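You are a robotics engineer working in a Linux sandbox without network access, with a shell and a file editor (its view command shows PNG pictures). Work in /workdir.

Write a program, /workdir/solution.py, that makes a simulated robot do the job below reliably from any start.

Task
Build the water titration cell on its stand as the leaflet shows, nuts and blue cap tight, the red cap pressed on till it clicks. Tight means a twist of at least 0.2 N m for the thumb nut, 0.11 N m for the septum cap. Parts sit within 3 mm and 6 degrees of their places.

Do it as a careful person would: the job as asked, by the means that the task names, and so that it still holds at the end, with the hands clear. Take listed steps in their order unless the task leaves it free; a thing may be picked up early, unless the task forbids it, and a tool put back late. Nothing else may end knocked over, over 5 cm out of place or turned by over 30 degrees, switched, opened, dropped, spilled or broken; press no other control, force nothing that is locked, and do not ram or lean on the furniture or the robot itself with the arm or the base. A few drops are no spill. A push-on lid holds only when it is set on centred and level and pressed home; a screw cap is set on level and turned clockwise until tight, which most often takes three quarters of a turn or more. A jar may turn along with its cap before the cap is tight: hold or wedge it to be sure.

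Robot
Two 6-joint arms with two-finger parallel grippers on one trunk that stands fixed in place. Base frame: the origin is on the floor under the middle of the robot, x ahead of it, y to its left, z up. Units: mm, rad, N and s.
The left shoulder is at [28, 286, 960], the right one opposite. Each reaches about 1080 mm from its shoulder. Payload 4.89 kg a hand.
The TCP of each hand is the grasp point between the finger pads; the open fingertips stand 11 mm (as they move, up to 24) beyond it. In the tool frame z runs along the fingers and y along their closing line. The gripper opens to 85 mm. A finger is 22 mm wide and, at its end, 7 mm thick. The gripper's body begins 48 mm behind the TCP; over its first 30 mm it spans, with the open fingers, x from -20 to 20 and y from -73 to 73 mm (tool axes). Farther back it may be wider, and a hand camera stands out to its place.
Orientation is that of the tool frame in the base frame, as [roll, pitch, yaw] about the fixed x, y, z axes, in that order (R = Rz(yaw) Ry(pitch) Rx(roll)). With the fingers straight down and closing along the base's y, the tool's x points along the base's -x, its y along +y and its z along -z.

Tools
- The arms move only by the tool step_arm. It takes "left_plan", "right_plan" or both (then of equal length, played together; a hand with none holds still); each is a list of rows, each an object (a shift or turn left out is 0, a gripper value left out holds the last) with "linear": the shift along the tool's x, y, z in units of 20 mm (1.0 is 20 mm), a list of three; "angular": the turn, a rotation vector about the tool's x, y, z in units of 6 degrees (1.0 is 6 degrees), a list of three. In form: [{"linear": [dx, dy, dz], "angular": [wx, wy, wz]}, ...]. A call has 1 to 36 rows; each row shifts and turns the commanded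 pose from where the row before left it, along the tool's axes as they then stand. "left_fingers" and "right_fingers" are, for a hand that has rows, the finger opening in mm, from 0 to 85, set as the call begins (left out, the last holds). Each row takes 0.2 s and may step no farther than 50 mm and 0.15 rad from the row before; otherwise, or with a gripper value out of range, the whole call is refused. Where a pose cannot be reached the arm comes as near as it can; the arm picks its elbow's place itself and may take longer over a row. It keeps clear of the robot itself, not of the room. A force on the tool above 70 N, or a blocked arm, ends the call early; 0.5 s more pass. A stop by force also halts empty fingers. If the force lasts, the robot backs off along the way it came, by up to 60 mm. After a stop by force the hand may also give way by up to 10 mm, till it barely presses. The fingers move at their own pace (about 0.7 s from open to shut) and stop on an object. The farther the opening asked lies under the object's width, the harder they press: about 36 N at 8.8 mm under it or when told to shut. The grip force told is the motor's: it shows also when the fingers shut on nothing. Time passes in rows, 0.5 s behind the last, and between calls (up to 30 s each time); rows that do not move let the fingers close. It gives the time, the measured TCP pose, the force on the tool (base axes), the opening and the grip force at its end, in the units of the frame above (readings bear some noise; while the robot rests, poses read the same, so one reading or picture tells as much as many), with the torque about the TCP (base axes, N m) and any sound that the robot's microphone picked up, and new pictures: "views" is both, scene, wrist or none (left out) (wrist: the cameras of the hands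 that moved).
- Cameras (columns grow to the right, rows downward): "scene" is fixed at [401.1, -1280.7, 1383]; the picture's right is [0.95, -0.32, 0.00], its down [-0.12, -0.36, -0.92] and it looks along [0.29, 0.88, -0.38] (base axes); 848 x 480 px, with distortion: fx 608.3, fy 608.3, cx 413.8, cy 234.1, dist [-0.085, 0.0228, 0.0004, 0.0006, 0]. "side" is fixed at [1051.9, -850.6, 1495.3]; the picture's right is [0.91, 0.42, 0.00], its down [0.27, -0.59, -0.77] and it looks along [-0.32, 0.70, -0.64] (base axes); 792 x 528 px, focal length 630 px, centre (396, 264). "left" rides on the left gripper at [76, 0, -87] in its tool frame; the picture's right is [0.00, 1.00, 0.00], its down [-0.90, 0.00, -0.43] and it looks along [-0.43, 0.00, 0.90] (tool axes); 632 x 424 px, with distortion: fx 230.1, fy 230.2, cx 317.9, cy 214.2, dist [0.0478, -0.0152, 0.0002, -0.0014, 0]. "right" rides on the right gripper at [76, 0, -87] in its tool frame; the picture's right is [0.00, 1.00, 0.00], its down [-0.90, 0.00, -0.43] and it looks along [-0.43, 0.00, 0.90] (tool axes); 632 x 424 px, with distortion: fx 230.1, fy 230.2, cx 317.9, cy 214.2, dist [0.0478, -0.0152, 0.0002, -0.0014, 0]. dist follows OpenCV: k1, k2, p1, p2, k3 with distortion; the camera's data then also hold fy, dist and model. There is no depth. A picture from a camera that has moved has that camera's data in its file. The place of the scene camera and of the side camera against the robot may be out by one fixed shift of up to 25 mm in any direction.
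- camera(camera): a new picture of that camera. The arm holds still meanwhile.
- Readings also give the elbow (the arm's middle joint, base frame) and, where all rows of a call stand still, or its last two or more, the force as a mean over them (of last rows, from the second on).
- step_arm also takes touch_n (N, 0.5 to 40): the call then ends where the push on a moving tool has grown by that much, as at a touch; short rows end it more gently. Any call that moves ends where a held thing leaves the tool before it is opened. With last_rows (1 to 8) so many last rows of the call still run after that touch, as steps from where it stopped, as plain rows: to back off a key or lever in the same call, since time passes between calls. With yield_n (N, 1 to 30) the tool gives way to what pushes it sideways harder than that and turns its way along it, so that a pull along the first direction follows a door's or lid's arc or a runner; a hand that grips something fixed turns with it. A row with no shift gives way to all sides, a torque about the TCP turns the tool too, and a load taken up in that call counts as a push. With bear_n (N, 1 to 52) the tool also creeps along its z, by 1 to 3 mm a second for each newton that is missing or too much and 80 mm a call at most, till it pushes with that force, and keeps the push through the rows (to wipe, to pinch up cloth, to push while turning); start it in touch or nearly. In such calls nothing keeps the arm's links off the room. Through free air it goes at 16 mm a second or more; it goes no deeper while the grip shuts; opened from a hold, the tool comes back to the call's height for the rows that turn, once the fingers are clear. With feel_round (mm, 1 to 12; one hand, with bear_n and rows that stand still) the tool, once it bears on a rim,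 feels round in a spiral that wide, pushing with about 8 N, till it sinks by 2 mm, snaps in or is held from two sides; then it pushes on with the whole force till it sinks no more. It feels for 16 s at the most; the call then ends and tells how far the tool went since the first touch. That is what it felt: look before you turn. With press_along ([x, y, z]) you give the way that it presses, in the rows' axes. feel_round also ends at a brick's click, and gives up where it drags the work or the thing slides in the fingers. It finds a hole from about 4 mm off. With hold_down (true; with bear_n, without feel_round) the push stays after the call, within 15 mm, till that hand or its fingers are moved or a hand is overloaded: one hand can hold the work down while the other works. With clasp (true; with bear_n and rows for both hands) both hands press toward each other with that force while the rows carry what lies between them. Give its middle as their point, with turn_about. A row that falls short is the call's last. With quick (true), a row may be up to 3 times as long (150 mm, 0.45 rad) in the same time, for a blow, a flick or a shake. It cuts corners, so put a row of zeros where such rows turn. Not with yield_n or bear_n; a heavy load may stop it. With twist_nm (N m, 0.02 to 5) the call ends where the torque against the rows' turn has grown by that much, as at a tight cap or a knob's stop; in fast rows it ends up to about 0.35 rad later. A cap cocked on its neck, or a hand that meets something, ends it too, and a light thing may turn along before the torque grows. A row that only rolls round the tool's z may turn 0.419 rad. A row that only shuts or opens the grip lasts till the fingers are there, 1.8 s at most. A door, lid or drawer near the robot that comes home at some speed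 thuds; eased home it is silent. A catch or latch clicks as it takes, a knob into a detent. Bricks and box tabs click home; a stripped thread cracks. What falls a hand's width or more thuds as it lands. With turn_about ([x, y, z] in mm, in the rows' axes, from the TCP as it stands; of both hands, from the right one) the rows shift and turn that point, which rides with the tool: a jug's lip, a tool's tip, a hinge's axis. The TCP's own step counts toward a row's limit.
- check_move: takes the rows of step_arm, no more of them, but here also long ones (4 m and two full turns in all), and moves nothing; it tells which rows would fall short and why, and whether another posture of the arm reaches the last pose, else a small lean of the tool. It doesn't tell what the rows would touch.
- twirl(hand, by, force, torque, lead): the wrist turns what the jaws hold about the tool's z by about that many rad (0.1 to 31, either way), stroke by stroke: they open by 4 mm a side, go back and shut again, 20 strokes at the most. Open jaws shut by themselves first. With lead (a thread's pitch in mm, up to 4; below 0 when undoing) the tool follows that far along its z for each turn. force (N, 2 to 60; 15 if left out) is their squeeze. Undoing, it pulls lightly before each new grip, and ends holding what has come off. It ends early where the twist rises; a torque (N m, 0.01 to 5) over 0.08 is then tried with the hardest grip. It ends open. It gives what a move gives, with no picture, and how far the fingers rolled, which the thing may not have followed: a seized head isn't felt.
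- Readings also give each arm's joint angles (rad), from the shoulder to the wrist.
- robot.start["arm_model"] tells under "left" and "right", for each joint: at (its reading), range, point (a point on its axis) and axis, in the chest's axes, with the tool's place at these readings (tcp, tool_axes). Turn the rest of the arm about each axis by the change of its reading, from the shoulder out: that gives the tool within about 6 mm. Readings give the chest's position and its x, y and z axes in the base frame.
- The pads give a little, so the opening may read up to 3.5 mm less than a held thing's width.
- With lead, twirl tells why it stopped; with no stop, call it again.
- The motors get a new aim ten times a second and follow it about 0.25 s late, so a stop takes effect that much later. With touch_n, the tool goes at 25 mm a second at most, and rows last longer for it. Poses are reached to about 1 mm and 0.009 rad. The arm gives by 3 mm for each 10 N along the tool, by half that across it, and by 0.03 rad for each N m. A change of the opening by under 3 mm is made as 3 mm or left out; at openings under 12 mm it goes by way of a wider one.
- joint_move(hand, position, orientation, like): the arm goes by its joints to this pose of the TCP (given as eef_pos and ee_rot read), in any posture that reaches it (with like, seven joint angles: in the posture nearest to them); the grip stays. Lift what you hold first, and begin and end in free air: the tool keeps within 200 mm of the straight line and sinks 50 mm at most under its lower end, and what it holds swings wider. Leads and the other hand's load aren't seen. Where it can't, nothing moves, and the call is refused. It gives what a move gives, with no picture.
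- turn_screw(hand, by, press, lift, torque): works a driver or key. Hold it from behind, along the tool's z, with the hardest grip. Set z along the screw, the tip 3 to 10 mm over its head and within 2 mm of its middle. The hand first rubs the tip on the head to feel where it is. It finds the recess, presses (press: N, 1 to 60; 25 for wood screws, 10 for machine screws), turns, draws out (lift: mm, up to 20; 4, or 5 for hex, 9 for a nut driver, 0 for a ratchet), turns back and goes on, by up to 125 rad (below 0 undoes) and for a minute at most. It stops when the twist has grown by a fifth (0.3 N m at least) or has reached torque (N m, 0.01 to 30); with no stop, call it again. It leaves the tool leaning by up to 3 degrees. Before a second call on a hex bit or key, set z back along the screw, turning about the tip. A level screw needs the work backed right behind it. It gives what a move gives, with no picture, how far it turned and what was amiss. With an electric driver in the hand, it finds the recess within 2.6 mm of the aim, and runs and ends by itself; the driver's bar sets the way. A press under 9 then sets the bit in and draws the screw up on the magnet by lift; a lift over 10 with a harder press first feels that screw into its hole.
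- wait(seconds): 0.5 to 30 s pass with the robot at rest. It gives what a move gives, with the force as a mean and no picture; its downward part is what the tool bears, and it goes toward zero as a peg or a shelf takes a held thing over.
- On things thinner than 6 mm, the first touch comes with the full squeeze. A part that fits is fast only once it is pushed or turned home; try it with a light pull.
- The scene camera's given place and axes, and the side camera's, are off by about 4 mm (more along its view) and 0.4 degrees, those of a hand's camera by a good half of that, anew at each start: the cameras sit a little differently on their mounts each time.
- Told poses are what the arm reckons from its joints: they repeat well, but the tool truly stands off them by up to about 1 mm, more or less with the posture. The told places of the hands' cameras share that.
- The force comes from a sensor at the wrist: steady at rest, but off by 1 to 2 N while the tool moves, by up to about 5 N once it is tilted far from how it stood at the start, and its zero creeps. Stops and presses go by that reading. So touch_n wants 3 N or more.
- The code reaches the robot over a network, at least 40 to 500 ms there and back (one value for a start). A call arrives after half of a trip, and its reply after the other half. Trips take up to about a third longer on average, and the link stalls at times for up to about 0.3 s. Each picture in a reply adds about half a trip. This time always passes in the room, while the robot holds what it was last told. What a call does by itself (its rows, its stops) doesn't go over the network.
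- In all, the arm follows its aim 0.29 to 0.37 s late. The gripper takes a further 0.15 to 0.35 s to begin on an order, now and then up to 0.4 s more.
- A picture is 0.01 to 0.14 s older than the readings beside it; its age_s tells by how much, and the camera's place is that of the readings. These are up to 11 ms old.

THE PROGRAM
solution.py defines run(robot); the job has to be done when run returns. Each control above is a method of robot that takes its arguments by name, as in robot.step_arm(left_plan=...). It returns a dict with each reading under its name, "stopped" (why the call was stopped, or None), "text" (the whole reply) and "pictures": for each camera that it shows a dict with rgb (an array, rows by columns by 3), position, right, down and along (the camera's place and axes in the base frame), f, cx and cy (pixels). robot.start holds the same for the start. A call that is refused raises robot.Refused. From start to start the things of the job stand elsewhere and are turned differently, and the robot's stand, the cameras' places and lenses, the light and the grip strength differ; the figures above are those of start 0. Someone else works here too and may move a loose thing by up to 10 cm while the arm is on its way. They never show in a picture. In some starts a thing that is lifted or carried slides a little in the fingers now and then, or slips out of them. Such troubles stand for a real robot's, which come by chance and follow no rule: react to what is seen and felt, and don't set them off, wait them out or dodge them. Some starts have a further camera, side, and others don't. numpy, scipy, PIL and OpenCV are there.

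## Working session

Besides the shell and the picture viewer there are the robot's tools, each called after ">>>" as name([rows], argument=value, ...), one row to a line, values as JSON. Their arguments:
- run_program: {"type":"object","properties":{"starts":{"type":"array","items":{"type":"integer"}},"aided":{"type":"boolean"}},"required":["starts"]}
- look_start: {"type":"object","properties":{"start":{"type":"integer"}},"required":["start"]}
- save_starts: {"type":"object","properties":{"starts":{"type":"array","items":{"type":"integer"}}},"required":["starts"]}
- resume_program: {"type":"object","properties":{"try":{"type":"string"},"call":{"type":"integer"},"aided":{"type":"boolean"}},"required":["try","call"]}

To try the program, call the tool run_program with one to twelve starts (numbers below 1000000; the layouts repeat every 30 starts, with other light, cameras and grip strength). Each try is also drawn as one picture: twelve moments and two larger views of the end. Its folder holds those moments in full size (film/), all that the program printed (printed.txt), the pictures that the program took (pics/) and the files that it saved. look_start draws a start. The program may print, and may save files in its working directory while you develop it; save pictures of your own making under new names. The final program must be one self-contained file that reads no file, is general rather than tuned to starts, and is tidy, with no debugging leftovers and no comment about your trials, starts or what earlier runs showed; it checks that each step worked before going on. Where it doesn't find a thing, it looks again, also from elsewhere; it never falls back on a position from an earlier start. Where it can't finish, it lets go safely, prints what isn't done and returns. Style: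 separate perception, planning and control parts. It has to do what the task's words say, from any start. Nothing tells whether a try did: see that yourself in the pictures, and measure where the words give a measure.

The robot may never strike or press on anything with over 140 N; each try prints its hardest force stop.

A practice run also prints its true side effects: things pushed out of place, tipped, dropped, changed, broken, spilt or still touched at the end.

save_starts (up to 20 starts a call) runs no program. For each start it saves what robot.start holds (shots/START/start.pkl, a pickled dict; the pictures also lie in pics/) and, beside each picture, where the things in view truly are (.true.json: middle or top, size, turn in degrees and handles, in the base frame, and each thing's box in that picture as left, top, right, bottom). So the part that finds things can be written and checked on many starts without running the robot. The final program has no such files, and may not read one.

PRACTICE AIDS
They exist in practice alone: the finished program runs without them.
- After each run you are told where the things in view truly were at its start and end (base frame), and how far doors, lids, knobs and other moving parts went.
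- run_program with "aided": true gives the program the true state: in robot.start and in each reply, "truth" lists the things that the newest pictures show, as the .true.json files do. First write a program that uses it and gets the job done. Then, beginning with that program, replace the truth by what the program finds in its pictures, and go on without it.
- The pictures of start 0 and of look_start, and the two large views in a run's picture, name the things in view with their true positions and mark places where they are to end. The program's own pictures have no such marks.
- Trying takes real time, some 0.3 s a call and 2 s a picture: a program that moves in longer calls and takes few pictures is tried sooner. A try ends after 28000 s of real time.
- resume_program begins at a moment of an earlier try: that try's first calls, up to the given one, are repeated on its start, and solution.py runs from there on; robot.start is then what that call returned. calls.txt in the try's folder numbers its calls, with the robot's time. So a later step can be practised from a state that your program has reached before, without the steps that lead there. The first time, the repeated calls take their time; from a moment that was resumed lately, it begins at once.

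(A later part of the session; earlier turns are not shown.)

```bash
cd /workdir/w && cat src/20_view.py
```

```text
# ======================================================================================================
# Perception
# ======================================================================================================

# Hue (degrees), its spread and the least chroma of each colour, against the bench as the neutral one.
HUES = {'red': (34, 11, 0.3), 'orange': (50, 10, 0.4), 'pink': (24, 14, 0.17), 'yellow': (75, 14, 0.28),
        'green': (163, 25, 0.2), 'blue': (-117, 18, 0.27), 'purple': (-51, 22, 0.14), 'tan': (58, 14, 0.2)}


def ramp(x, low, high):
    return np.clip((x - low) / (high - low), 0, 1)


def camera_pose(picture):
    axes = np.column_stack([picture[k] for k in ('right', 'down', 'along')])
    return pose(picture['position'], Rotation.from_matrix(axes).as_matrix())


class Camera:
    """What is learned about a camera: the correction of its told pose, and the bench's colour in it."""

    def __init__(self):
        self.mount = np.eye(4)
        self.neutral = None


class View:
    """One picture, less the parts that the boxes in `masked` cover."""

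    def __init__(self, picture, camera, masked=()):
        self.told = camera_pose(picture)
        self.camera = camera
        self.focal = np.array([picture['f'], picture.get('fy', picture['f'])])
        self.centre = np.array([picture['cx'], picture['cy']])
        self.dist = np.array(picture.get('dist', np.zeros(5)), float)
        raw = picture['rgb'].astype(np.float32)
        grain = 1.5 * np.median(np.abs(raw - cv2.blur(raw, (3, 3))))
        self.rgb = cv2.GaussianBlur(raw, (0, 0), 0.7 + 0.08 * min(grain, 6))
        self.floor = 1.5 + 0.25 * grain
        self.slant = slant_field(self.rgb, self.floor)
        self.free = self.uncovered(masked)
        self.clipped, self.glare = (np.float32(level > 250) for level in (self.rgb.max(2), cv2.erode(self.rgb.min(2), None)))
        if camera.neutral is None:
            camera.neutral = np.median(self.rgb[self.free > 0], axis=0)
        self.tints = {}

    def uncovered(self, boxes):
        free = np.zeros(self.rgb.shape[:2], np.uint8)
        free[4:-4, 4:-4] = 1
        for corners in boxes:
            outline = cv2.convexHull(np.round(self.project(corners)).astype(np.int32))
            cv2.fillConvexPoly(free, outline, 0)
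            cv2.polylines(free, [outline], True, 0, 3)
        return free

    def tint(self, colour):
        """How much each pixel has this colour (0 to 1). Black and white are judged against their surroundings."""
        if colour not in self.tints:
            r, g, b = np.log((self.rgb + 8) / (self.camera.neutral + 8)).transpose(2, 0, 1)
            hue = (r - g) / 2 ** 0.5 + 1j * (r + g - 2 * b) / 6 ** 0.5
            if colour in HUES:
                angle, spread, chroma = HUES[colour]
                off = np.angle(hue * np.exp(-1j * angle * DEG)) / (spread * DEG)
                tint = np.exp(-off ** 4) * ramp(np.abs(hue), 0.4 * chroma, chroma)
            else:
                light = self.rgb.mean(2)
                wide, close = (cv2.resize(cv2.medianBlur(light[::4, ::4].astype(np.uint8), size), light.shape[::-1])
                               for size in (29, 9))
                contrast = np.log((light + 8) / (8.0 + (np.minimum(wide, close) if colour == 'white' else wide)))
                low, high = {'black': (-0.1, -0.45), 'white': (0.1, 0.35), 'metal': (-0.5, -0.1)}[colour]
                tint = ramp(contrast, low, high) * ramp(np.abs(hue), 0.3, 0.2)
            self.tints[colour] = tint.astype(np.float32)
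        return self.tints[colour]

    @property
    def frame(self):
        return self.told @ self.camera.mount

    @property
    def eye(self):
        return self.frame[:3, 3]

    def project(self, points):
        frame = self.frame
        p = (points - frame[:3, 3]) @ frame[:3, :3]
        depth = np.maximum(p[..., 2], 1e-2)
        x, y = np.clip(p[..., 0] / depth, -4, 4), np.clip(p[..., 1] / depth, -4, 4)
        k1, k2, p1, p2, k3 = self.dist
        r2 = np.minimum(x * x + y * y, 3.0)
        gain = 1 + r2 * (k1 + r2 * (k2 + r2 * k3))
        return np.stack([x * gain + 2 * p1 * x * y + p2 * (r2 + 2 * x * x),
                         y * gain + p1 * (r2 + 2 * y * y) + 2 * p2 * x * y], -1) * self.focal + self.centre

    @staticmethod
    def read(image, pixels, how=cv2.INTER_LINEAR):
        grid = pixels.astype(np.float32).reshape(len(pixels), -1, 2)
        return cv2.remap(image, grid, None, how).reshape(pixels.shape[:-1] + image.shape[2:])

    def shows(self, pixels):
        return self.read(self.free, pixels, cv2.INTER_NEAREST) > 0

    def edges(self, shape, T, others=(), spacing=3.0):
        """The edges of a shape at T that face this camera: their points and their normals in the picture."""
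        eye = self.eye
        step = spacing * np.linalg.norm(eye - T[:3, 3]) / self.focal[0]
        points, tangents = shape.edges(apply(inverse(T), eye), step)
        points, tangents = apply(T, points), tangents @ T[:3, :3].T
        seen = self.unhidden(points, others) & (np.abs((unit(points - eye) * tangents).sum(1)) < 0.93)
        points, tangents = points[seen], tangents[seen]
        along = unit(self.project(points + 0.1 * tangents) - self.project(points))
        return points, np.column_stack([-along[:, 1], along[:, 0]])

    def unhidden(self, points, others):
        """Which points none of the `others` (shapes with poses) hides."""
        eye, seen = self.eye, np.ones(len(points), bool)
        sight = unit(points - eye)
        for shape, T in others:
            to_it = apply(T, shape.middle) - eye
            near = seen & (to_it @ to_it - (sight @ to_it) ** 2 < shape.extent ** 2)
            if near.any():
                back = inverse(T)
                seen[near] = ~shape.hides(apply(back, points[near]), apply(back, eye))
        return seen

    def agreement(self, pixels, normals):
        """1 where the picture has an edge with this normal, 0 where it has none, -1 where one crosses."""
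        slant = self.read(self.slant, pixels)
        nx, ny = normals[..., 0], normals[..., 1]
        return slant[..., 0] * (nx * nx - ny * ny) + slant[..., 1] * 2 * nx * ny

    def nearest_edges(self, pixels, normals, reach):
        """How far along each normal the likeliest edge lies (px), and how clear it is (0 to 1)."""
        steps = np.arange(-reach - 1, reach + 1.01, 0.5)
        line = pixels[:, None] + normals[:, None] * steps[:, None]
        colours = self.read(self.rgb, line, cv2.INTER_CUBIC)
        slope = np.linalg.norm(colours[:, 2:] - colours[:, :-2], axis=2)
        before, here, after, steps = slope[:, :-2], slope[:, 1:-1], slope[:, 2:], steps[2:-2]
        fits = np.maximum(self.agreement(line[:, 2:-2], normals[:, None]), 0) * self.shows(line[:, 2:-2])
        merit = (here > before) * (here >= after) * fits * np.sqrt(here) * np.exp(-(steps / reach) ** 2)
        best = np.arange(len(pixels)), merit.argmax(1)
        a, b, c = before[best], here[best], after[best]
        offset = steps[best[1]] + 0.25 * np.clip((a - c) / (a - 2 * b + c - 1e-6), -2, 2)
        return offset, (merit[best] > 0) * fits[best] * np.minimum(b / (6 * self.floor), 1)


class HandView(View):
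    """A picture from a hand's camera, less the parts that the hand covers."""

    def __init__(self, picture, camera, tool, opening):
        self.tool, self.opening = tool, opening
        self.boxes = apply(tool, hand_corners(opening)[:12])
        super().__init__(picture, camera, self.boxes)

    def with_fingers(self):
        """The same picture with the fingertips left in, and their frame."""
        view = copy.copy(self)
        view.free = self.uncovered(self.boxes[4:])
        return view, self.tool @ pose(axes=rot_x(np.pi / 2))


def slant_field(rgb, floor):
    """The direction of the colour gradient as a doubled angle, fading where it is weaker than `floor`."""
    gx, gy = (cv2.Sobel(rgb, cv2.CV_32F, *order, scale=0.125) for order in ((1, 0), (0, 1)))
    xx, yy, xy = (gx * gx).sum(2), (gy * gy).sum(2), (gx * gy).sum(2)
    return np.dstack([xx - yy, 2 * xy]) / (xx + yy + np.float32(3 * floor ** 2))[..., None]


def edge_match(shape, T, views, shifts=None, others=()):
    """Mean agreement of the pictures with a shape's edges, at T or at each of several shifts from it.

    An edge that is lost in glare counts little against it.
    """
    moves = np.zeros((1, 3)) if shifts is None else shifts
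    total, count = np.zeros(len(moves)), np.zeros(len(moves))
    for view in views:
        points, normals = view.edges(shape, T, others)
        if len(points):
            pixels = view.project(points + moves[:, None])
            shown = view.shows(pixels)
            total += (view.agreement(pixels, normals) * shown).sum(1)
            count += (shown * (1 - 0.7 * view.read(view.glare, pixels))).sum(1)
    match = total / (count + 8)
    return match[0] if shifts is None else match


ON_BENCH = (5, 5, 0, 0, 0, 0)
FLAT = (5, 5, 0, 0, 0, 0.1)
FREE = (4, 4, 4, 0.1, 0.1, 0.1)
MOUNT_DOUBT = np.array([2.5, 2.5, 2.5, 0.005, 0.005, 0.005])


def twist(step):
    return pose(step[:3], Rotation.from_rotvec(step[3:]).as_matrix())


def untwist(T):
    return np.r_[T[:3, 3], Rotation.from_matrix(T[:3, :3]).as_rotvec()]


def edge_equations(view, shape, T, reach, others):
    """Each edge point, the gradient of its picture position along its normal, its offset and its weight."""
    points, normals = view.edges(shape, T, others)
    pixels = view.project(points)
    shown = view.shows(pixels) if len(points) else np.zeros(0, bool)
    if not shown.any():
        return None
    points, normals, pixels = points[shown], normals[shown], pixels[shown]
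    offset, weight = view.nearest_edges(pixels, normals, reach)
    gradient = ((view.project(points[:, None] + 0.1 * np.eye(3)) - pixels[:, None]) * normals[:, None]).sum(2) / 0.1
    return points, gradient, offset, weight


def fit(items, reaches=(5, 3, 2, 1.5), others=(), camera=None, axes=np.eye(3)):
    """Moves shapes till their edges lie on those in the pictures, and returns their poses.

    An item is a shape, a first pose, its views and the doubt about its shifts and turns along `axes` (0: fixed).
    If a camera is given, its mount is corrected along with them.
    """
    poses = [item[1] for item in items]
    doubt = np.concatenate([item[3] for item in items] + [MOUNT_DOUBT * bool(camera)]).astype(float)
    moved = np.zeros(len(doubt))
    for reach in reaches:
        rows, offsets, weights = [], [], []
        for k, (shape, _, views, _) in enumerate(items):
            middle = apply(poses[k], shape.middle)
            for view in views:
                found = edge_equations(view, shape, poses[k], reach, others)
                if found is None:
                    continue
                points, gradient, offset, weight = found
                block = np.zeros((len(points), len(doubt)))
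                block[:, 6 * k:6 * k + 6] = np.hstack([gradient @ axes, np.cross(points - middle, gradient) @ axes])
                if view.camera is camera:
                    own = view.frame[:3, :3]
                    block[:, -6:] = -np.hstack([gradient @ own, np.cross(points - view.eye, gradient) @ own])
                rows.append(block * doubt), offsets.append(offset), weights.append(weight)
        if not rows:
            break
        rows, offsets, weights = np.vstack(rows), np.concatenate(offsets), np.concatenate(weights)
        if camera:
            moved[-6:] = untwist(camera.mount) / MOUNT_DOUBT
        step = np.zeros(len(doubt))
        for _ in range(6):
            weighted = rows * (weights / (1 + ((offsets - rows @ step) / (0.3 * reach)) ** 2) ** 2)[:, None]
            step = np.linalg.solve(weighted.T @ rows + np.eye(len(doubt)), weighted.T @ offsets - moved)
        moved += step
        step = (step * doubt).reshape(-1, 6)
        for k, item in enumerate(items):
            spin = Rotation.from_rotvec(axes @ step[k, 3:]).as_matrix()
            poses[k] = shifted(turned(poses[k], spin, apply(poses[k], item[0].middle)), axes @ step[k, :3])
        if camera:
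            camera.mount = camera.mount @ twist(step[-1])
    return poses


def refine(shape, T, views, doubt, **options):
    return fit([(shape, T, views, doubt)], **options)[0]


def colour_match(shape, T, views, others=()):
    """How much of a shape's painted surface has its colour in the pictures."""
    total, count = 0.0, 0.0
    points = apply(T, shape.paint)
    for view in views:
        pixels = view.project(points)
        seen = view.shows(pixels) & view.unhidden(points, [(shape, T), *others])
        weight = seen / np.linalg.norm(view.eye - T[:3, 3]) ** 2
        tint = view.read(view.tint(shape.colour), pixels)
        washed_out = view.read(view.clipped, pixels) * (1 - tint) * (shape.colour in HUES)
        total, count = total + weight @ tint, count + weight @ (1 - 0.85 * washed_out)
    return total / count if count else 0.0


def likeness(shape, T, views, others=()):
    """How much the pictures look like this shape at T (0 to 1)."""
    match = edge_match(shape, T, views, others=others)
    return match * min(1.0, 0.1 + 1.5 * colour_match(shape, T, views, others)) if shape.colour else match


def clearer(shape, T, rival, views, others=()):
    """By how much the pictures favour a rival pose over T. Each clear edge counts for a pose, each faint one against it."""
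    sums, count = np.zeros(2), 1
    for (k, P), view in itertools.product(enumerate((T, rival)), views):
        points, normals = view.edges(shape, P, others, 1.5)
        pixels = view.project(points)
        shown = view.shows(pixels) if len(points) else np.zeros(0, bool)
        if shown.any():
            pixels, normals = pixels[shown], normals[shown]
            step = np.linalg.norm(view.read(view.rgb, pixels + normals) - view.read(view.rgb, pixels - normals), axis=1)
            sums[k] += (np.maximum(view.agreement(pixels, normals), 0) * np.minimum(step / (24 * view.floor), 1) - 0.39).sum()
            count += len(pixels) / 2
    return (sums[1] - sums[0]) / count


class Chart:
    """A level grid round a frame's origin, on which pictures are laid out as if seen from straight above."""

    def __init__(self, frame, low, high, cell):
        self.frame, self.low, self.cell = frame, low, cell
        x, y = np.meshgrid(np.arange(low[0], high[0], cell), np.arange(low[1], high[1], cell))
        self.points = apply(frame, np.dstack([x, y, 0 * x]))
        self.points[..., 2] = BENCH

    def vacant(self, others):
        """0 under and close by the `others`, 1 elsewhere."""
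        vacant = np.ones(self.points.shape[:2], np.uint8)
        for shape, T in others:
            cells = (apply(inverse(self.frame) @ T, shape.cloud)[:, :2] - self.low) / self.cell
            cv2.fillConvexPoly(vacant, cv2.convexHull(np.round(cells).astype(np.int32)), 0)
        return cv2.erode(vacant, None)

    def drape(self, others):
        """Lifts the grid onto the tops of the `others`."""
        tops = np.full(self.points.shape[:2], BENCH)
        for shape, T in others:
            points = apply(T, shape.cloud)
            x, y = np.round((apply(inverse(self.frame), points)[:, :2] - self.low) / self.cell).astype(int).T
            on_it = (x >= 0) & (x < tops.shape[1]) & (y >= 0) & (y < tops.shape[0])
            np.maximum.at(tops, (y[on_it], x[on_it]), points[on_it, 2])
        self.points[..., 2] = cv2.morphologyEx(tops, cv2.MORPH_CLOSE, np.ones((3, 3)))

    def blobs(self, views, colour, height, radius):
        """How much of a disc round each grid point, `height` above the bench, has this colour."""
        total, count = 0, 0
        for view in views:
            pixels = view.project(self.points + UP * height)
            weight = view.shows(pixels) * np.float32(300 / np.linalg.norm(self.points - view.eye, axis=2)) ** 3
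            total, count = total + view.read(view.tint(colour), pixels) * weight, count + weight
        mean = total / (count + 0.05)
        inside, around = (cv2.GaussianBlur(mean, (0, 0), k * radius / self.cell) for k in (0.5, 1.5))
        return inside - 0.7 * around

    def outlines(self, views, points, tangents, yaws):
        """The best agreement of a level outline with the pictures at each grid point, and its yaw."""
        slant, count = 0, 0
        for view in views:
            pixels = view.project(self.points + UP * points[:, 2].mean())
            weight = cv2.erode(np.float32(view.shows(pixels)), None)
            weight *= np.float32(300 / np.linalg.norm(self.points - view.eye, axis=2)) ** 2
            slant = slant + slant_field(view.read(view.rgb, pixels), view.floor) * weight[..., None]
            count = count + weight
        slant = slant / (count[..., None] + 0.3 * np.median(count[count > 0]) if count.any() else 1)
        n = int(np.linalg.norm(points[:, :2], axis=1).max() / self.cell) + 2
        scores = []
        for yaw in yaws:
            axes = self.frame[:3, :3].T @ rot_z(yaw)
            (x, y, _), (tx, ty, _) = np.round(axes @ points.T / self.cell).astype(int) + n, axes @ tangents.T
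            mask = np.zeros((2, 2 * n + 1, 2 * n + 1), np.float32)
            np.add.at(mask, (0, y, x), ty * ty - tx * tx)
            np.add.at(mask, (1, y, x), -2 * tx * ty)
            scores.append(sum(cv2.filter2D(slant[..., k], -1, mask[k] / len(x), borderType=cv2.BORDER_CONSTANT)
                              for k in (0, 1)))
        return np.max(scores, 0), np.asarray(yaws)[np.argmax(scores, 0)]

    def peaks(self, score, count, least):
        """The grid indices of the highest peaks."""
        top = (score == maximum_filter(score, int(12 / self.cell) * 2 + 1)) & (score > max(least, 0.35 * score.max()))
        return [tuple(k) for k in np.argwhere(top)[np.argsort(-score[top])[:count]]]


def level_shifts(reach, step):
    line = np.arange(-reach, reach + step / 2, step)
    return np.array(list(itertools.product(line, line, [0.0])))


def best_of(shape, poses, views, shifts, others=()):
    """The best match among these poses, each tried at all the shifts."""
    matches = np.array([edge_match(shape, T, views, shifts, others) for T in poses])
    k, j = np.unravel_index(matches.argmax(), matches.shape)
    return matches[k, j], shifted(poses[k], shifts[j])
```

```bash
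cd /workdir/w && cat src/25_find.py
```

```text
# Where a thing is searched by an outline rather than by its colour: the outline's level and the grid's cell.
OUTLINES = {'stand': (38, 2.5), 'holder': (30, 3), 'cover': (10, 3), 'cell': (77, 2), 'seal ring': (8, 2), 'nut': (15, 1.5)}
USUAL_TILT = {'stopper': 180, 'bush': 180, 'drying tube': 90, 'stirrer': 90}  # at most, for a part that has not fallen
IN_HOLDER = {'septum': (46, -24, 24), 'drain': (69, 24, 4), 'indicator': (23, 24, 4)}
LYING_TILTS = {'stopper': (74, 90), 'bush': (76, 90), 'septum': (60, 90), 'generator': (87,), 'drain': (87,), 'indicator': (87,)}
LYING = (5, 5, 0.1, 0.05, 0.05, 0.25)
PERCHED = (5, 5, 4, 0.25, 0.25, 0.25)
LEANING = (5, 5, 0, 0.04, 0.04, 0)


def is_round(kind):
    return kind not in ('stand', 'leaflet', 'holder', 'cover')


def is_lying(T):
    return abs(T[2, 2]) < 0.7


def is_in_holder(kind, T):
    return kind in IN_HOLDER and T[2, 2] > 0.98 and abs(T[2, 3] - BENCH - IN_HOLDER[kind][2]) < 2


def resting_doubt(thing):
    """The doubt about the pose of a thing at rest."""
    if thing.perched:
        return PERCHED
    if is_lying(thing.pose):
        return LYING
    return LEANING if thing.kind in RODS else ON_BENCH if is_round(thing.kind) else FLAT


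def on_bench(shape, axes):
    """The pose in which a shape with these axes touches the bench, with its middle above the origin."""
    return pose(-axes @ shape.middle * (1, 1, 0) + UP * (BENCH - (shape.cloud @ axes[2]).min()), axes)


def postures(kind):
    """The ways in which a part may rest: for each, its poses at the origin and the doubt about them."""
    shape = SHAPES[kind]
    if kind in IN_HOLDER:
        yield [pose(UP * (BENCH + IN_HOLDER[kind][2]))], LEANING if kind in RODS else ON_BENCH
    if kind not in CANNOT_STAND:
        yield [on_bench(shape, np.eye(3))], ON_BENCH
        yield [on_bench(shape, rot_x(np.pi))], ON_BENCH
    yaws = np.arange(0, 360, 20 if shape.height < 50 else 8) * DEG
    for tilt in LYING_TILTS.get(kind, (90,)):
        yield [on_bench(shape, rot_z(yaw) @ rot_y(tilt * DEG)) for yaw in yaws], LYING


def reversed_pose(shape, T):
    """The pose of a part that rests in the same place, the other way round."""
    if is_lying(T):
        return turned(T, rot_z(np.pi), apply(T, shape.paint.mean(0)))
    return turned(T, rot_x(np.pi), apply(T, shape.middle))


def settled(shape, poses, views, doubt, others):
    """The best fit near these poses."""
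    shifts = level_shifts(10.5 if is_lying(poses[0]) and shape.height > 50 else 4.5, 1.5)
    return refine(shape, best_of(shape, poses, views, shifts, others)[1], views, doubt, reaches=(3, 2, 1.5), others=others)


def chart_for(area, cell, others, perched):
    """A chart of an area, and where on it a thing may be: on the free bench, or else perched on a wide thing."""
    chart = Chart(*area, cell)
    wide = [perched and 20 < shape.radius < 200 for shape, _ in others]
    possible = chart.vacant(itertools.compress(others, np.logical_not(wide)))
    if perched:
        chart.drape(itertools.compress(others, wide))
        possible &= chart.points[..., 2] > BENCH + 1
    return chart, possible


def guesses_by_outline(kind, views, area, others, perched):
    """Likely places of a thing in an area of the bench: for each, some poses to try and the doubt about them."""
    level, cell = OUTLINES[kind]
    chart, possible = chart_for(area, cell, others, perched)
    yaws = [0.0] if is_round(kind) or kind == 'stand' else np.arange(0, 360, 4) * DEG
    score, yaw = chart.outlines(views, *SHAPES[kind].outline(level), yaws)
    for k in chart.peaks(score * possible, 10 if kind == 'nut' else 4, 0.1):
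        turns = {'stand': np.arange(-175, 0, 4) * DEG, 'holder': (yaw[k], yaw[k] + np.pi)}.get(kind, [yaw[k]])
        yield [pose(chart.points[k], rot_z(a)) for a in turns], ON_BENCH if is_round(kind) else FLAT
        if kind == 'nut':
            yield [pose(chart.points[k] + UP * level, rot_x(np.pi))], ON_BENCH


def guesses_by_colour(kind, views, area, others, perched):
    shape = SHAPES[kind]
    chart, possible = chart_for(area, 2.5, others, perched)
    for poses, doubt in postures(kind):
        spots = [apply(T, shape.paint.mean(0)) for T in poses]
        level = spots[0][2] - BENCH
        in_holder = level > 30 and kind in IN_HOLDER and not perched
        score = chart.blobs(views, shape.colour, level, shape.radius) * (1 if in_holder else possible)
        for k in chart.peaks(score, 5 if shape.colour in HUES else 14, 0.05):
            yield [shifted(T, chart.points[k] - (spot[0], spot[1], BENCH)) for T, spot in zip(poses, spots)], doubt


def guesses_in_holder(kind, views, area, others, perched):
    for shape, T in others:
        if shape is SHAPES['holder'] and not perched:
            yield [T @ pose(IN_HOLDER[kind])], LEANING if kind in RODS else ON_BENCH


def overlaps(shape, T, others):
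    """Whether a small part at T would stick in another small one that is loose."""
    middle = apply(T, shape.middle)[None]
    return any(cdist(middle, apply(P, other.cloud)).min() < 0.7 * min(shape.radius, shape.height / 2)
               for other, P in others if shape.small and other.small and P[2, 3] < BENCH + 50)


def nearest_views(views, point, count=3):
    """The closest of the views that show a point."""
    showing = [view for view in views if view.shows(view.project(point + circle(6) * 12)).sum() > 3]
    return sorted(showing, key=lambda view: np.linalg.norm(view.eye - point))[:count]


def search(kind, views, area, others=(), fallen=False):
    """The poses of what looks like this thing in an area of the bench, the likeliest first, with their likeness.

    A part that may have fallen is also looked for on top of the others.
    """
    shape, guesses, found = SHAPES[kind], [], []
    for perched in (False, True) if fallen else (False,):
        for guess in ([guesses_by_outline] * (kind in OUTLINES) + [guesses_by_colour] * shape.small
                      + [guesses_in_holder] * (kind in IN_HOLDER)):
            guesses += [(poses, PERCHED if perched else doubt) for poses, doubt in guess(kind, views, area, others, perched)]
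    for poses, doubt in guesses:
        near = nearest_views(views, apply(poses[0], shape.middle), 4)
        if near:
            T = settled(shape, poses, near, doubt, others)
            match = likeness(shape, T, near, others)
            if is_lying(T) and match > 0.15:
                rival = settled(shape, [reversed_pose(shape, T)], near, doubt, others)
                if clearer(shape, T, rival, near, others) > 0:
                    T, match = rival, likeness(shape, rival, near, others)
            unusual = not fallen and angle_between(T[:3, 2], UP) / DEG > USUAL_TILT.get(kind, 0) + 30
            if not overlaps(shape, T, others):
                found.append((match - 0.12 * unusual - 0.04 * (doubt is PERCHED), T))
    return sorted(found, key=lambda item: -item[0])


def find_closely(thing, expected, view, others):
    """The pose of a thing in one close picture, and whether it rests in another way than expected."""
    shape, doubt = thing.shape, resting_doubt(thing)
    seen = refine(shape, expected, [view], doubt, others=others)
    reversible = shape.small and thing.kind not in CANNOT_STAND and not is_in_holder(thing.kind, seen)
    rivals = [[reversed_pose(shape, seen)]] * reversible
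    if is_lying(seen):
        centre = apply(seen, shape.paint.mean(0))
        rivals.append([turned(seen, rot_z(a * DEG), centre) for a in range(30, 331, 15) if abs(a - 180) > 20])
    for poses in rivals:
        rival = settled(shape, poses, [view], doubt, others)
        log('   rival', round(clearer(shape, seen, rival, [view], others), 2))
        if clearer(shape, seen, rival, [view], others) > (0.045 if is_lying(seen) else 0.025):
            return rival, True
    return seen, False


def find_leaflet(views, stand):
    """The leaflet leans behind the stand."""
    shape, axes = SHAPES['leaflet'], stand[:3, :3]
    poses = [stand @ pose((0, 220, 0), rot_z(yaw * DEG) @ rot_x(64 * DEG)) for yaw in range(-14, 15, 2)]
    views = nearest_views(views, apply(stand, (0, 200, 0)), 4)
    T = best_of(shape, poses, views, np.outer(np.arange(-60, 61, 2), axes[:, 1]))[1]
    T = best_of(shape, [T], views, np.outer(np.arange(-160, 161, 2), T[:3, 0]))[1]
    return refine(shape, T, views, FLAT)


def calibrate_by_pads(view):
    """Corrects a hand camera's mount by where the finger pads appear. Returns the pads as an item to fit."""
    pads, (view, frame) = pad_shape(view.opening), view.with_fingers()
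    shifts = np.array(list(itertools.product(np.arange(-9, 9.1, 0.75), repeat=3)))[::2]
    shift = best_of(pads, [frame], [view], shifts)[1][:3, 3] - frame[:3, 3]
    view.camera.mount = view.camera.mount @ pose(-shift @ view.frame[:3, :3])
    item = (pads, frame, [view], np.zeros(6))
    fit([item], (3, 2, 1.5), camera=view.camera)
    return item


def find_in_hand(shape, T, view):
    """The pose of a held, upright part that is expected at T. It may have slid or swung.

    One picture hardly tells how far off a small part is, so that is only believed on strong evidence.
    """
    view, frame = view.with_fingers()
    fingers = [(pad_shape(view.opening, 13), frame)]
    axes = np.column_stack([unit(np.cross(view.tool[:3, 1], UP)), view.tool[:3, 1], UP])
    pivot = apply(view.tool, (0, 0, finger_tip(view.opening) - 6))
    wide, lean = shape.radius > 30, 0.03 * (shape.extent > 30)
    swings = [turned(T, turn(axes[:, 1], a * DEG), pivot) for a in range(-15, 16, 3)]
    swings += [turned(T, rot_z(a * DEG), pivot) for a in range(-16, 17, 2) if wide]
    slides = np.array([axes @ (x, 0, z) for x in range(-8, 9) for z in range(-10, 3)])
    doubt = (1, 0.5, 1 * wide, lean, lean, lean)
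    tries = [refine(shape, start, [view], doubt, others=fingers, axes=axes, reaches=(4, 2.5, 1.5, 1.5))
             for start in (T, best_of(shape, swings, [view], slides, fingers)[1])]
    scores = [likeness(shape, P, [view], fingers) for P in tries]
    log('   in hand', [((apply(P, shape.middle) - apply(T, shape.middle)) @ axes).round(1) for P in tries], [(untwist(P @ inverse(T))[3:] @ axes / DEG).round(1) for P in tries], np.round(scores, 2))
    log_truth(shape, T, axes)
    return tries[int(scores[1] > scores[0] + (0.06 if wide else 0.2))]


def find_tip_and_bore(shape, T, place, step, view):
    """The pose of a held rod, which may have swung between the pads, and its place.

    They are told by its round tip and by the bore, which are lighter and darker than the face round the bore.
    A tip that does not show against that face is taken to have swung away from the camera.
    """
    radius, mouth, across = shape.pieces[0].outer, apply(place, UP * step.entry), view.tool[:3, 1]
    T = shifted(T, across * (across @ (view.tool - T)[:3, 3]))
    tip, pivot = apply(T, UP * radius), apply(view.tool, (0, 0, finger_tip(view.opening) - 6))
    across = across * np.sign(np.cross(UP, across) @ (view.eye - tip))
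    toward, light = np.cross(UP, across), view.rgb.min(2)
    face = np.median(view.read(light, view.project(mouth + 7 * circle(16))))

    def on_face(points):
        sight = points - view.eye
        landing = view.eye + sight * (mouth[2] - view.eye[2]) / sight[..., 2:]
        return np.linalg.norm(landing - mouth, axis=-1) < SHAPES[step.host].radius - 1.8

    def strongest_rim(image, centre, reach, outward, radius, behind=()):
        shifts = np.array([x * toward + y * across for x, y in itertools.product(*(np.arange(-r, r, 0.15) for r in reach))])
        rim = [(np.cos(a) * outward + np.sin(a) * across, 0) for a in np.linspace(-1.4, 1.4, 11)]
        normals, back = map(np.array, zip(*rim, *itertools.product((across, -across), behind)))
        inner, outer = (centre + shifts[:, None] + r * normals - np.outer(back, outward) for r in (radius - 0.9, radius + 0.9))
        contrast = ((view.read(image, view.project(inner)) - view.read(image, view.project(outer))) * on_face(inner)).mean(1)
        log('   rim', (shifts[contrast.argmax()] @ np.column_stack([toward, across])).round(1), round(contrast.max()), round(face))
        return shifts[contrast.argmax()], contrast.max() > 14

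    bore, seen = strongest_rim(-np.minimum(light, face), mouth, (2.5, 2.5), toward, radius + 0.5)
    place, mouth = shifted(place, bore * seen), mouth + bore * seen
    outward = np.cross(across, unit(tip - view.eye))
    off, seen = strongest_rim(np.clip(light, face, face + 90), tip, (12, 4.5), outward, radius, (2, 4))
    off = off if seen else -5 * toward
    T = turned(T, turn(across, off @ toward / np.linalg.norm(tip - pivot)), pivot)
    return shifted(T, off @ across * across), place


def find_place(scene, step, view):
    """A step's place, measured first by the stand or the cover and then by what the part goes on."""
    base = scene['cover'] if scene['cover'].fitted else scene.stand
    marks = [(base.shape, base.pose, FLAT, scene.others(base))]
    if step.host == 'stud':
        marks.append((SHAPES['stud'], scene.stand.pose @ pose((*step.place[:2, 3], 110)), ON_BENCH, scene.others(scene.stand)))
    elif step.host not in (base.kind, 'cell'):
        host = scene[step.host]
        marks.append((host.shape, host.pose, ON_BENCH, scene.others(host)))
    correction = np.eye(4)
    for (shape, T, doubt, others), reaches in zip(marks, ((5, 3, 2, 1.5), (3, 2, 1.5))):
        found = refine(shape, correction @ T, [view], doubt, others=others, reaches=reaches)
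        match = edge_match(shape, found, [view], others=others)
        if shape is SHAPES['cover']:
            rival = settled(shape, [T], [view], doubt, others)
            found = rival if edge_match(shape, rival, [view], others=others) > match + 0.05 else found
        if match > 0.25:
            correction = found @ inverse(T)
        log('   mark', ((correction @ scene.stand.pose @ step.place)[:2, 3] - (scene.stand.pose @ step.place)[:2, 3]), round(heading(found @ inverse(T)) / DEG, 2), round(match, 2))
    return correction @ scene.place_of(step)


def find_at(scene, part, place, view):
    """The pose of a part that was let go at a place, and its likeness. The stirrer may have rolled,
    and the seal ring may ride on the cell's lip.
    """
    shape, others = part.shape, scene.others(part)
    starts, reach, doubt = [[place]], 4.5, resting_doubt(part)
    if part.kind == 'stirrer':
        starts, reach, doubt = [[turned(place, rot_z(a * DEG), apply(place, shape.middle)) for a in range(0, 180, 15)]], 18, FLAT
    elif part.kind == 'seal ring':
        starts, doubt = [[shifted(place, UP * z)] for z in (0, 2, 4)], FREE
    shifts = level_shifts(reach, 1.5)
    tries = [best_of(shape, poses, [view], shifts[np.linalg.norm(shifts, axis=1) <= reach], others)[1] for poses in starts]
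    tries = [refine(shape, T, [view], doubt, others=others, reaches=(3, 2, 1.5, 1.5)) for T in tries]
    return max(((T, likeness(shape, T, [view], others)) for T in tries), key=lambda found: found[1])


class Thing:
    def __init__(self, kind, T=None):
        self.kind, self.shape, self.pose = kind, SHAPES[kind], T
        self.sure, self.fitted, self.perched = False, False, False
        self.in_hand, self.taken = None, None  # while it is held: its pose in the tool frame, and the transfer

    @property
    def middle(self):
        return apply(self.pose, self.shape.middle)

    @property
    def cloud(self):
        return apply(self.pose, self.shape.cloud)


class Scene:
    """Where everything is thought to be. The parts are listed in the order in which they are told apart."""

    WORK_AREA = ((-570, -243), (570, 270))
    BACK_ROW = Slab.box(-650, 650, 295, 420, 0, 260).surface(20)

    def __init__(self):
        self.stand, self.leaflet, self.holder = Thing('stand'), Thing('leaflet'), Thing('holder')
        self.parts = [Thing(kind) for kind in (
            'cover', 'cell', 'seal ring', 'generator', 'blue cap', 'red cap', 'indicator', 'drain', 'septum',
            'stopper', 'drying tube', 'nut', 'nut', 'bush', 'stirrer')]

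    def __getitem__(self, kind):
        return next(thing for thing in self.things() if thing.kind == kind)

    def part_for(self, step):
        return next(part for part in self.parts if part.kind == step.kind and not part.fitted)

    def fitted_count(self):
        return sum(part.fitted for part in self.parts)

    def place_of(self, step):
        return self.stand.pose @ step.place

    def supports(self, part):
        """The things that hold a part above the bench."""
        if part.cloud[:, 2].min() < BENCH + 2:
            return []
        return [thing for thing in self.things(part) if cdist(thing.cloud, part.cloud).min() < 5]

    def before(self, step):
        """The scene as it will be when this step is due."""
        scene = copy.copy(self)
        scene.parts = [copy.copy(part) for part in self.parts]
        for earlier in itertools.takewhile(lambda other: other is not step, STEPS[self.fitted_count():]):
            part = scene.part_for(earlier)
            part.pose, part.fitted = self.place_of(earlier), True
        return scene

    def things(self, *but):
        return [thing for thing in (self.stand, self.leaflet, self.holder, *self.parts)
                if thing.pose is not None and thing not in but]

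    def others(self, *but):
        return [(thing.shape, thing.pose) for thing in self.things(*but)]

    def clouds(self, *but):
        return [thing.cloud for thing in self.things(*but)] + [apply(self.stand.pose, self.BACK_ROW)]

    def candidates(self, thing, views, area=None, fallen=False):
        """What looks like a thing in the views: likeness and pose, the best first."""
        found = search(thing.kind, views, area or (self.stand.pose, *self.WORK_AREA), self.others(thing), fallen)
        log('   locate', thing.kind, [(round(float(m), 2), apply(T, thing.shape.middle).round(), T[2, 2].round(1)) for m, T in found[:2]])
        return found

    def locate(self, thing, views, area=None, least=0.3):
        """Searches the views for a thing, and notes its pose if it is there."""
        found = self.candidates(thing, views, area)
        if found and found[0][0] > least:
            self.note(thing, found[0][1])
            return True
        return False

    def note(self, thing, T):
        thing.pose, thing.sure = T, True
        thing.perched = bool(self.supports(thing)) and not is_in_holder(thing.kind, T)

    def review(self, views):
        """Searches anew for the loose things that these views do not show where they were."""
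        for thing in self.things(self.stand, self.leaflet):
            near = nearest_views(views, thing.middle)
            if len(near) > 1 and not thing.fitted and likeness(thing.shape, thing.pose, near, self.others(thing)) < 0.1:
                thing.sure = self.locate(thing, views, around(thing.middle, 140), 0.4)


def around(point, reach):
    """A square area of the bench."""
    return pose(point), (-reach, -reach), (reach, reach)
```

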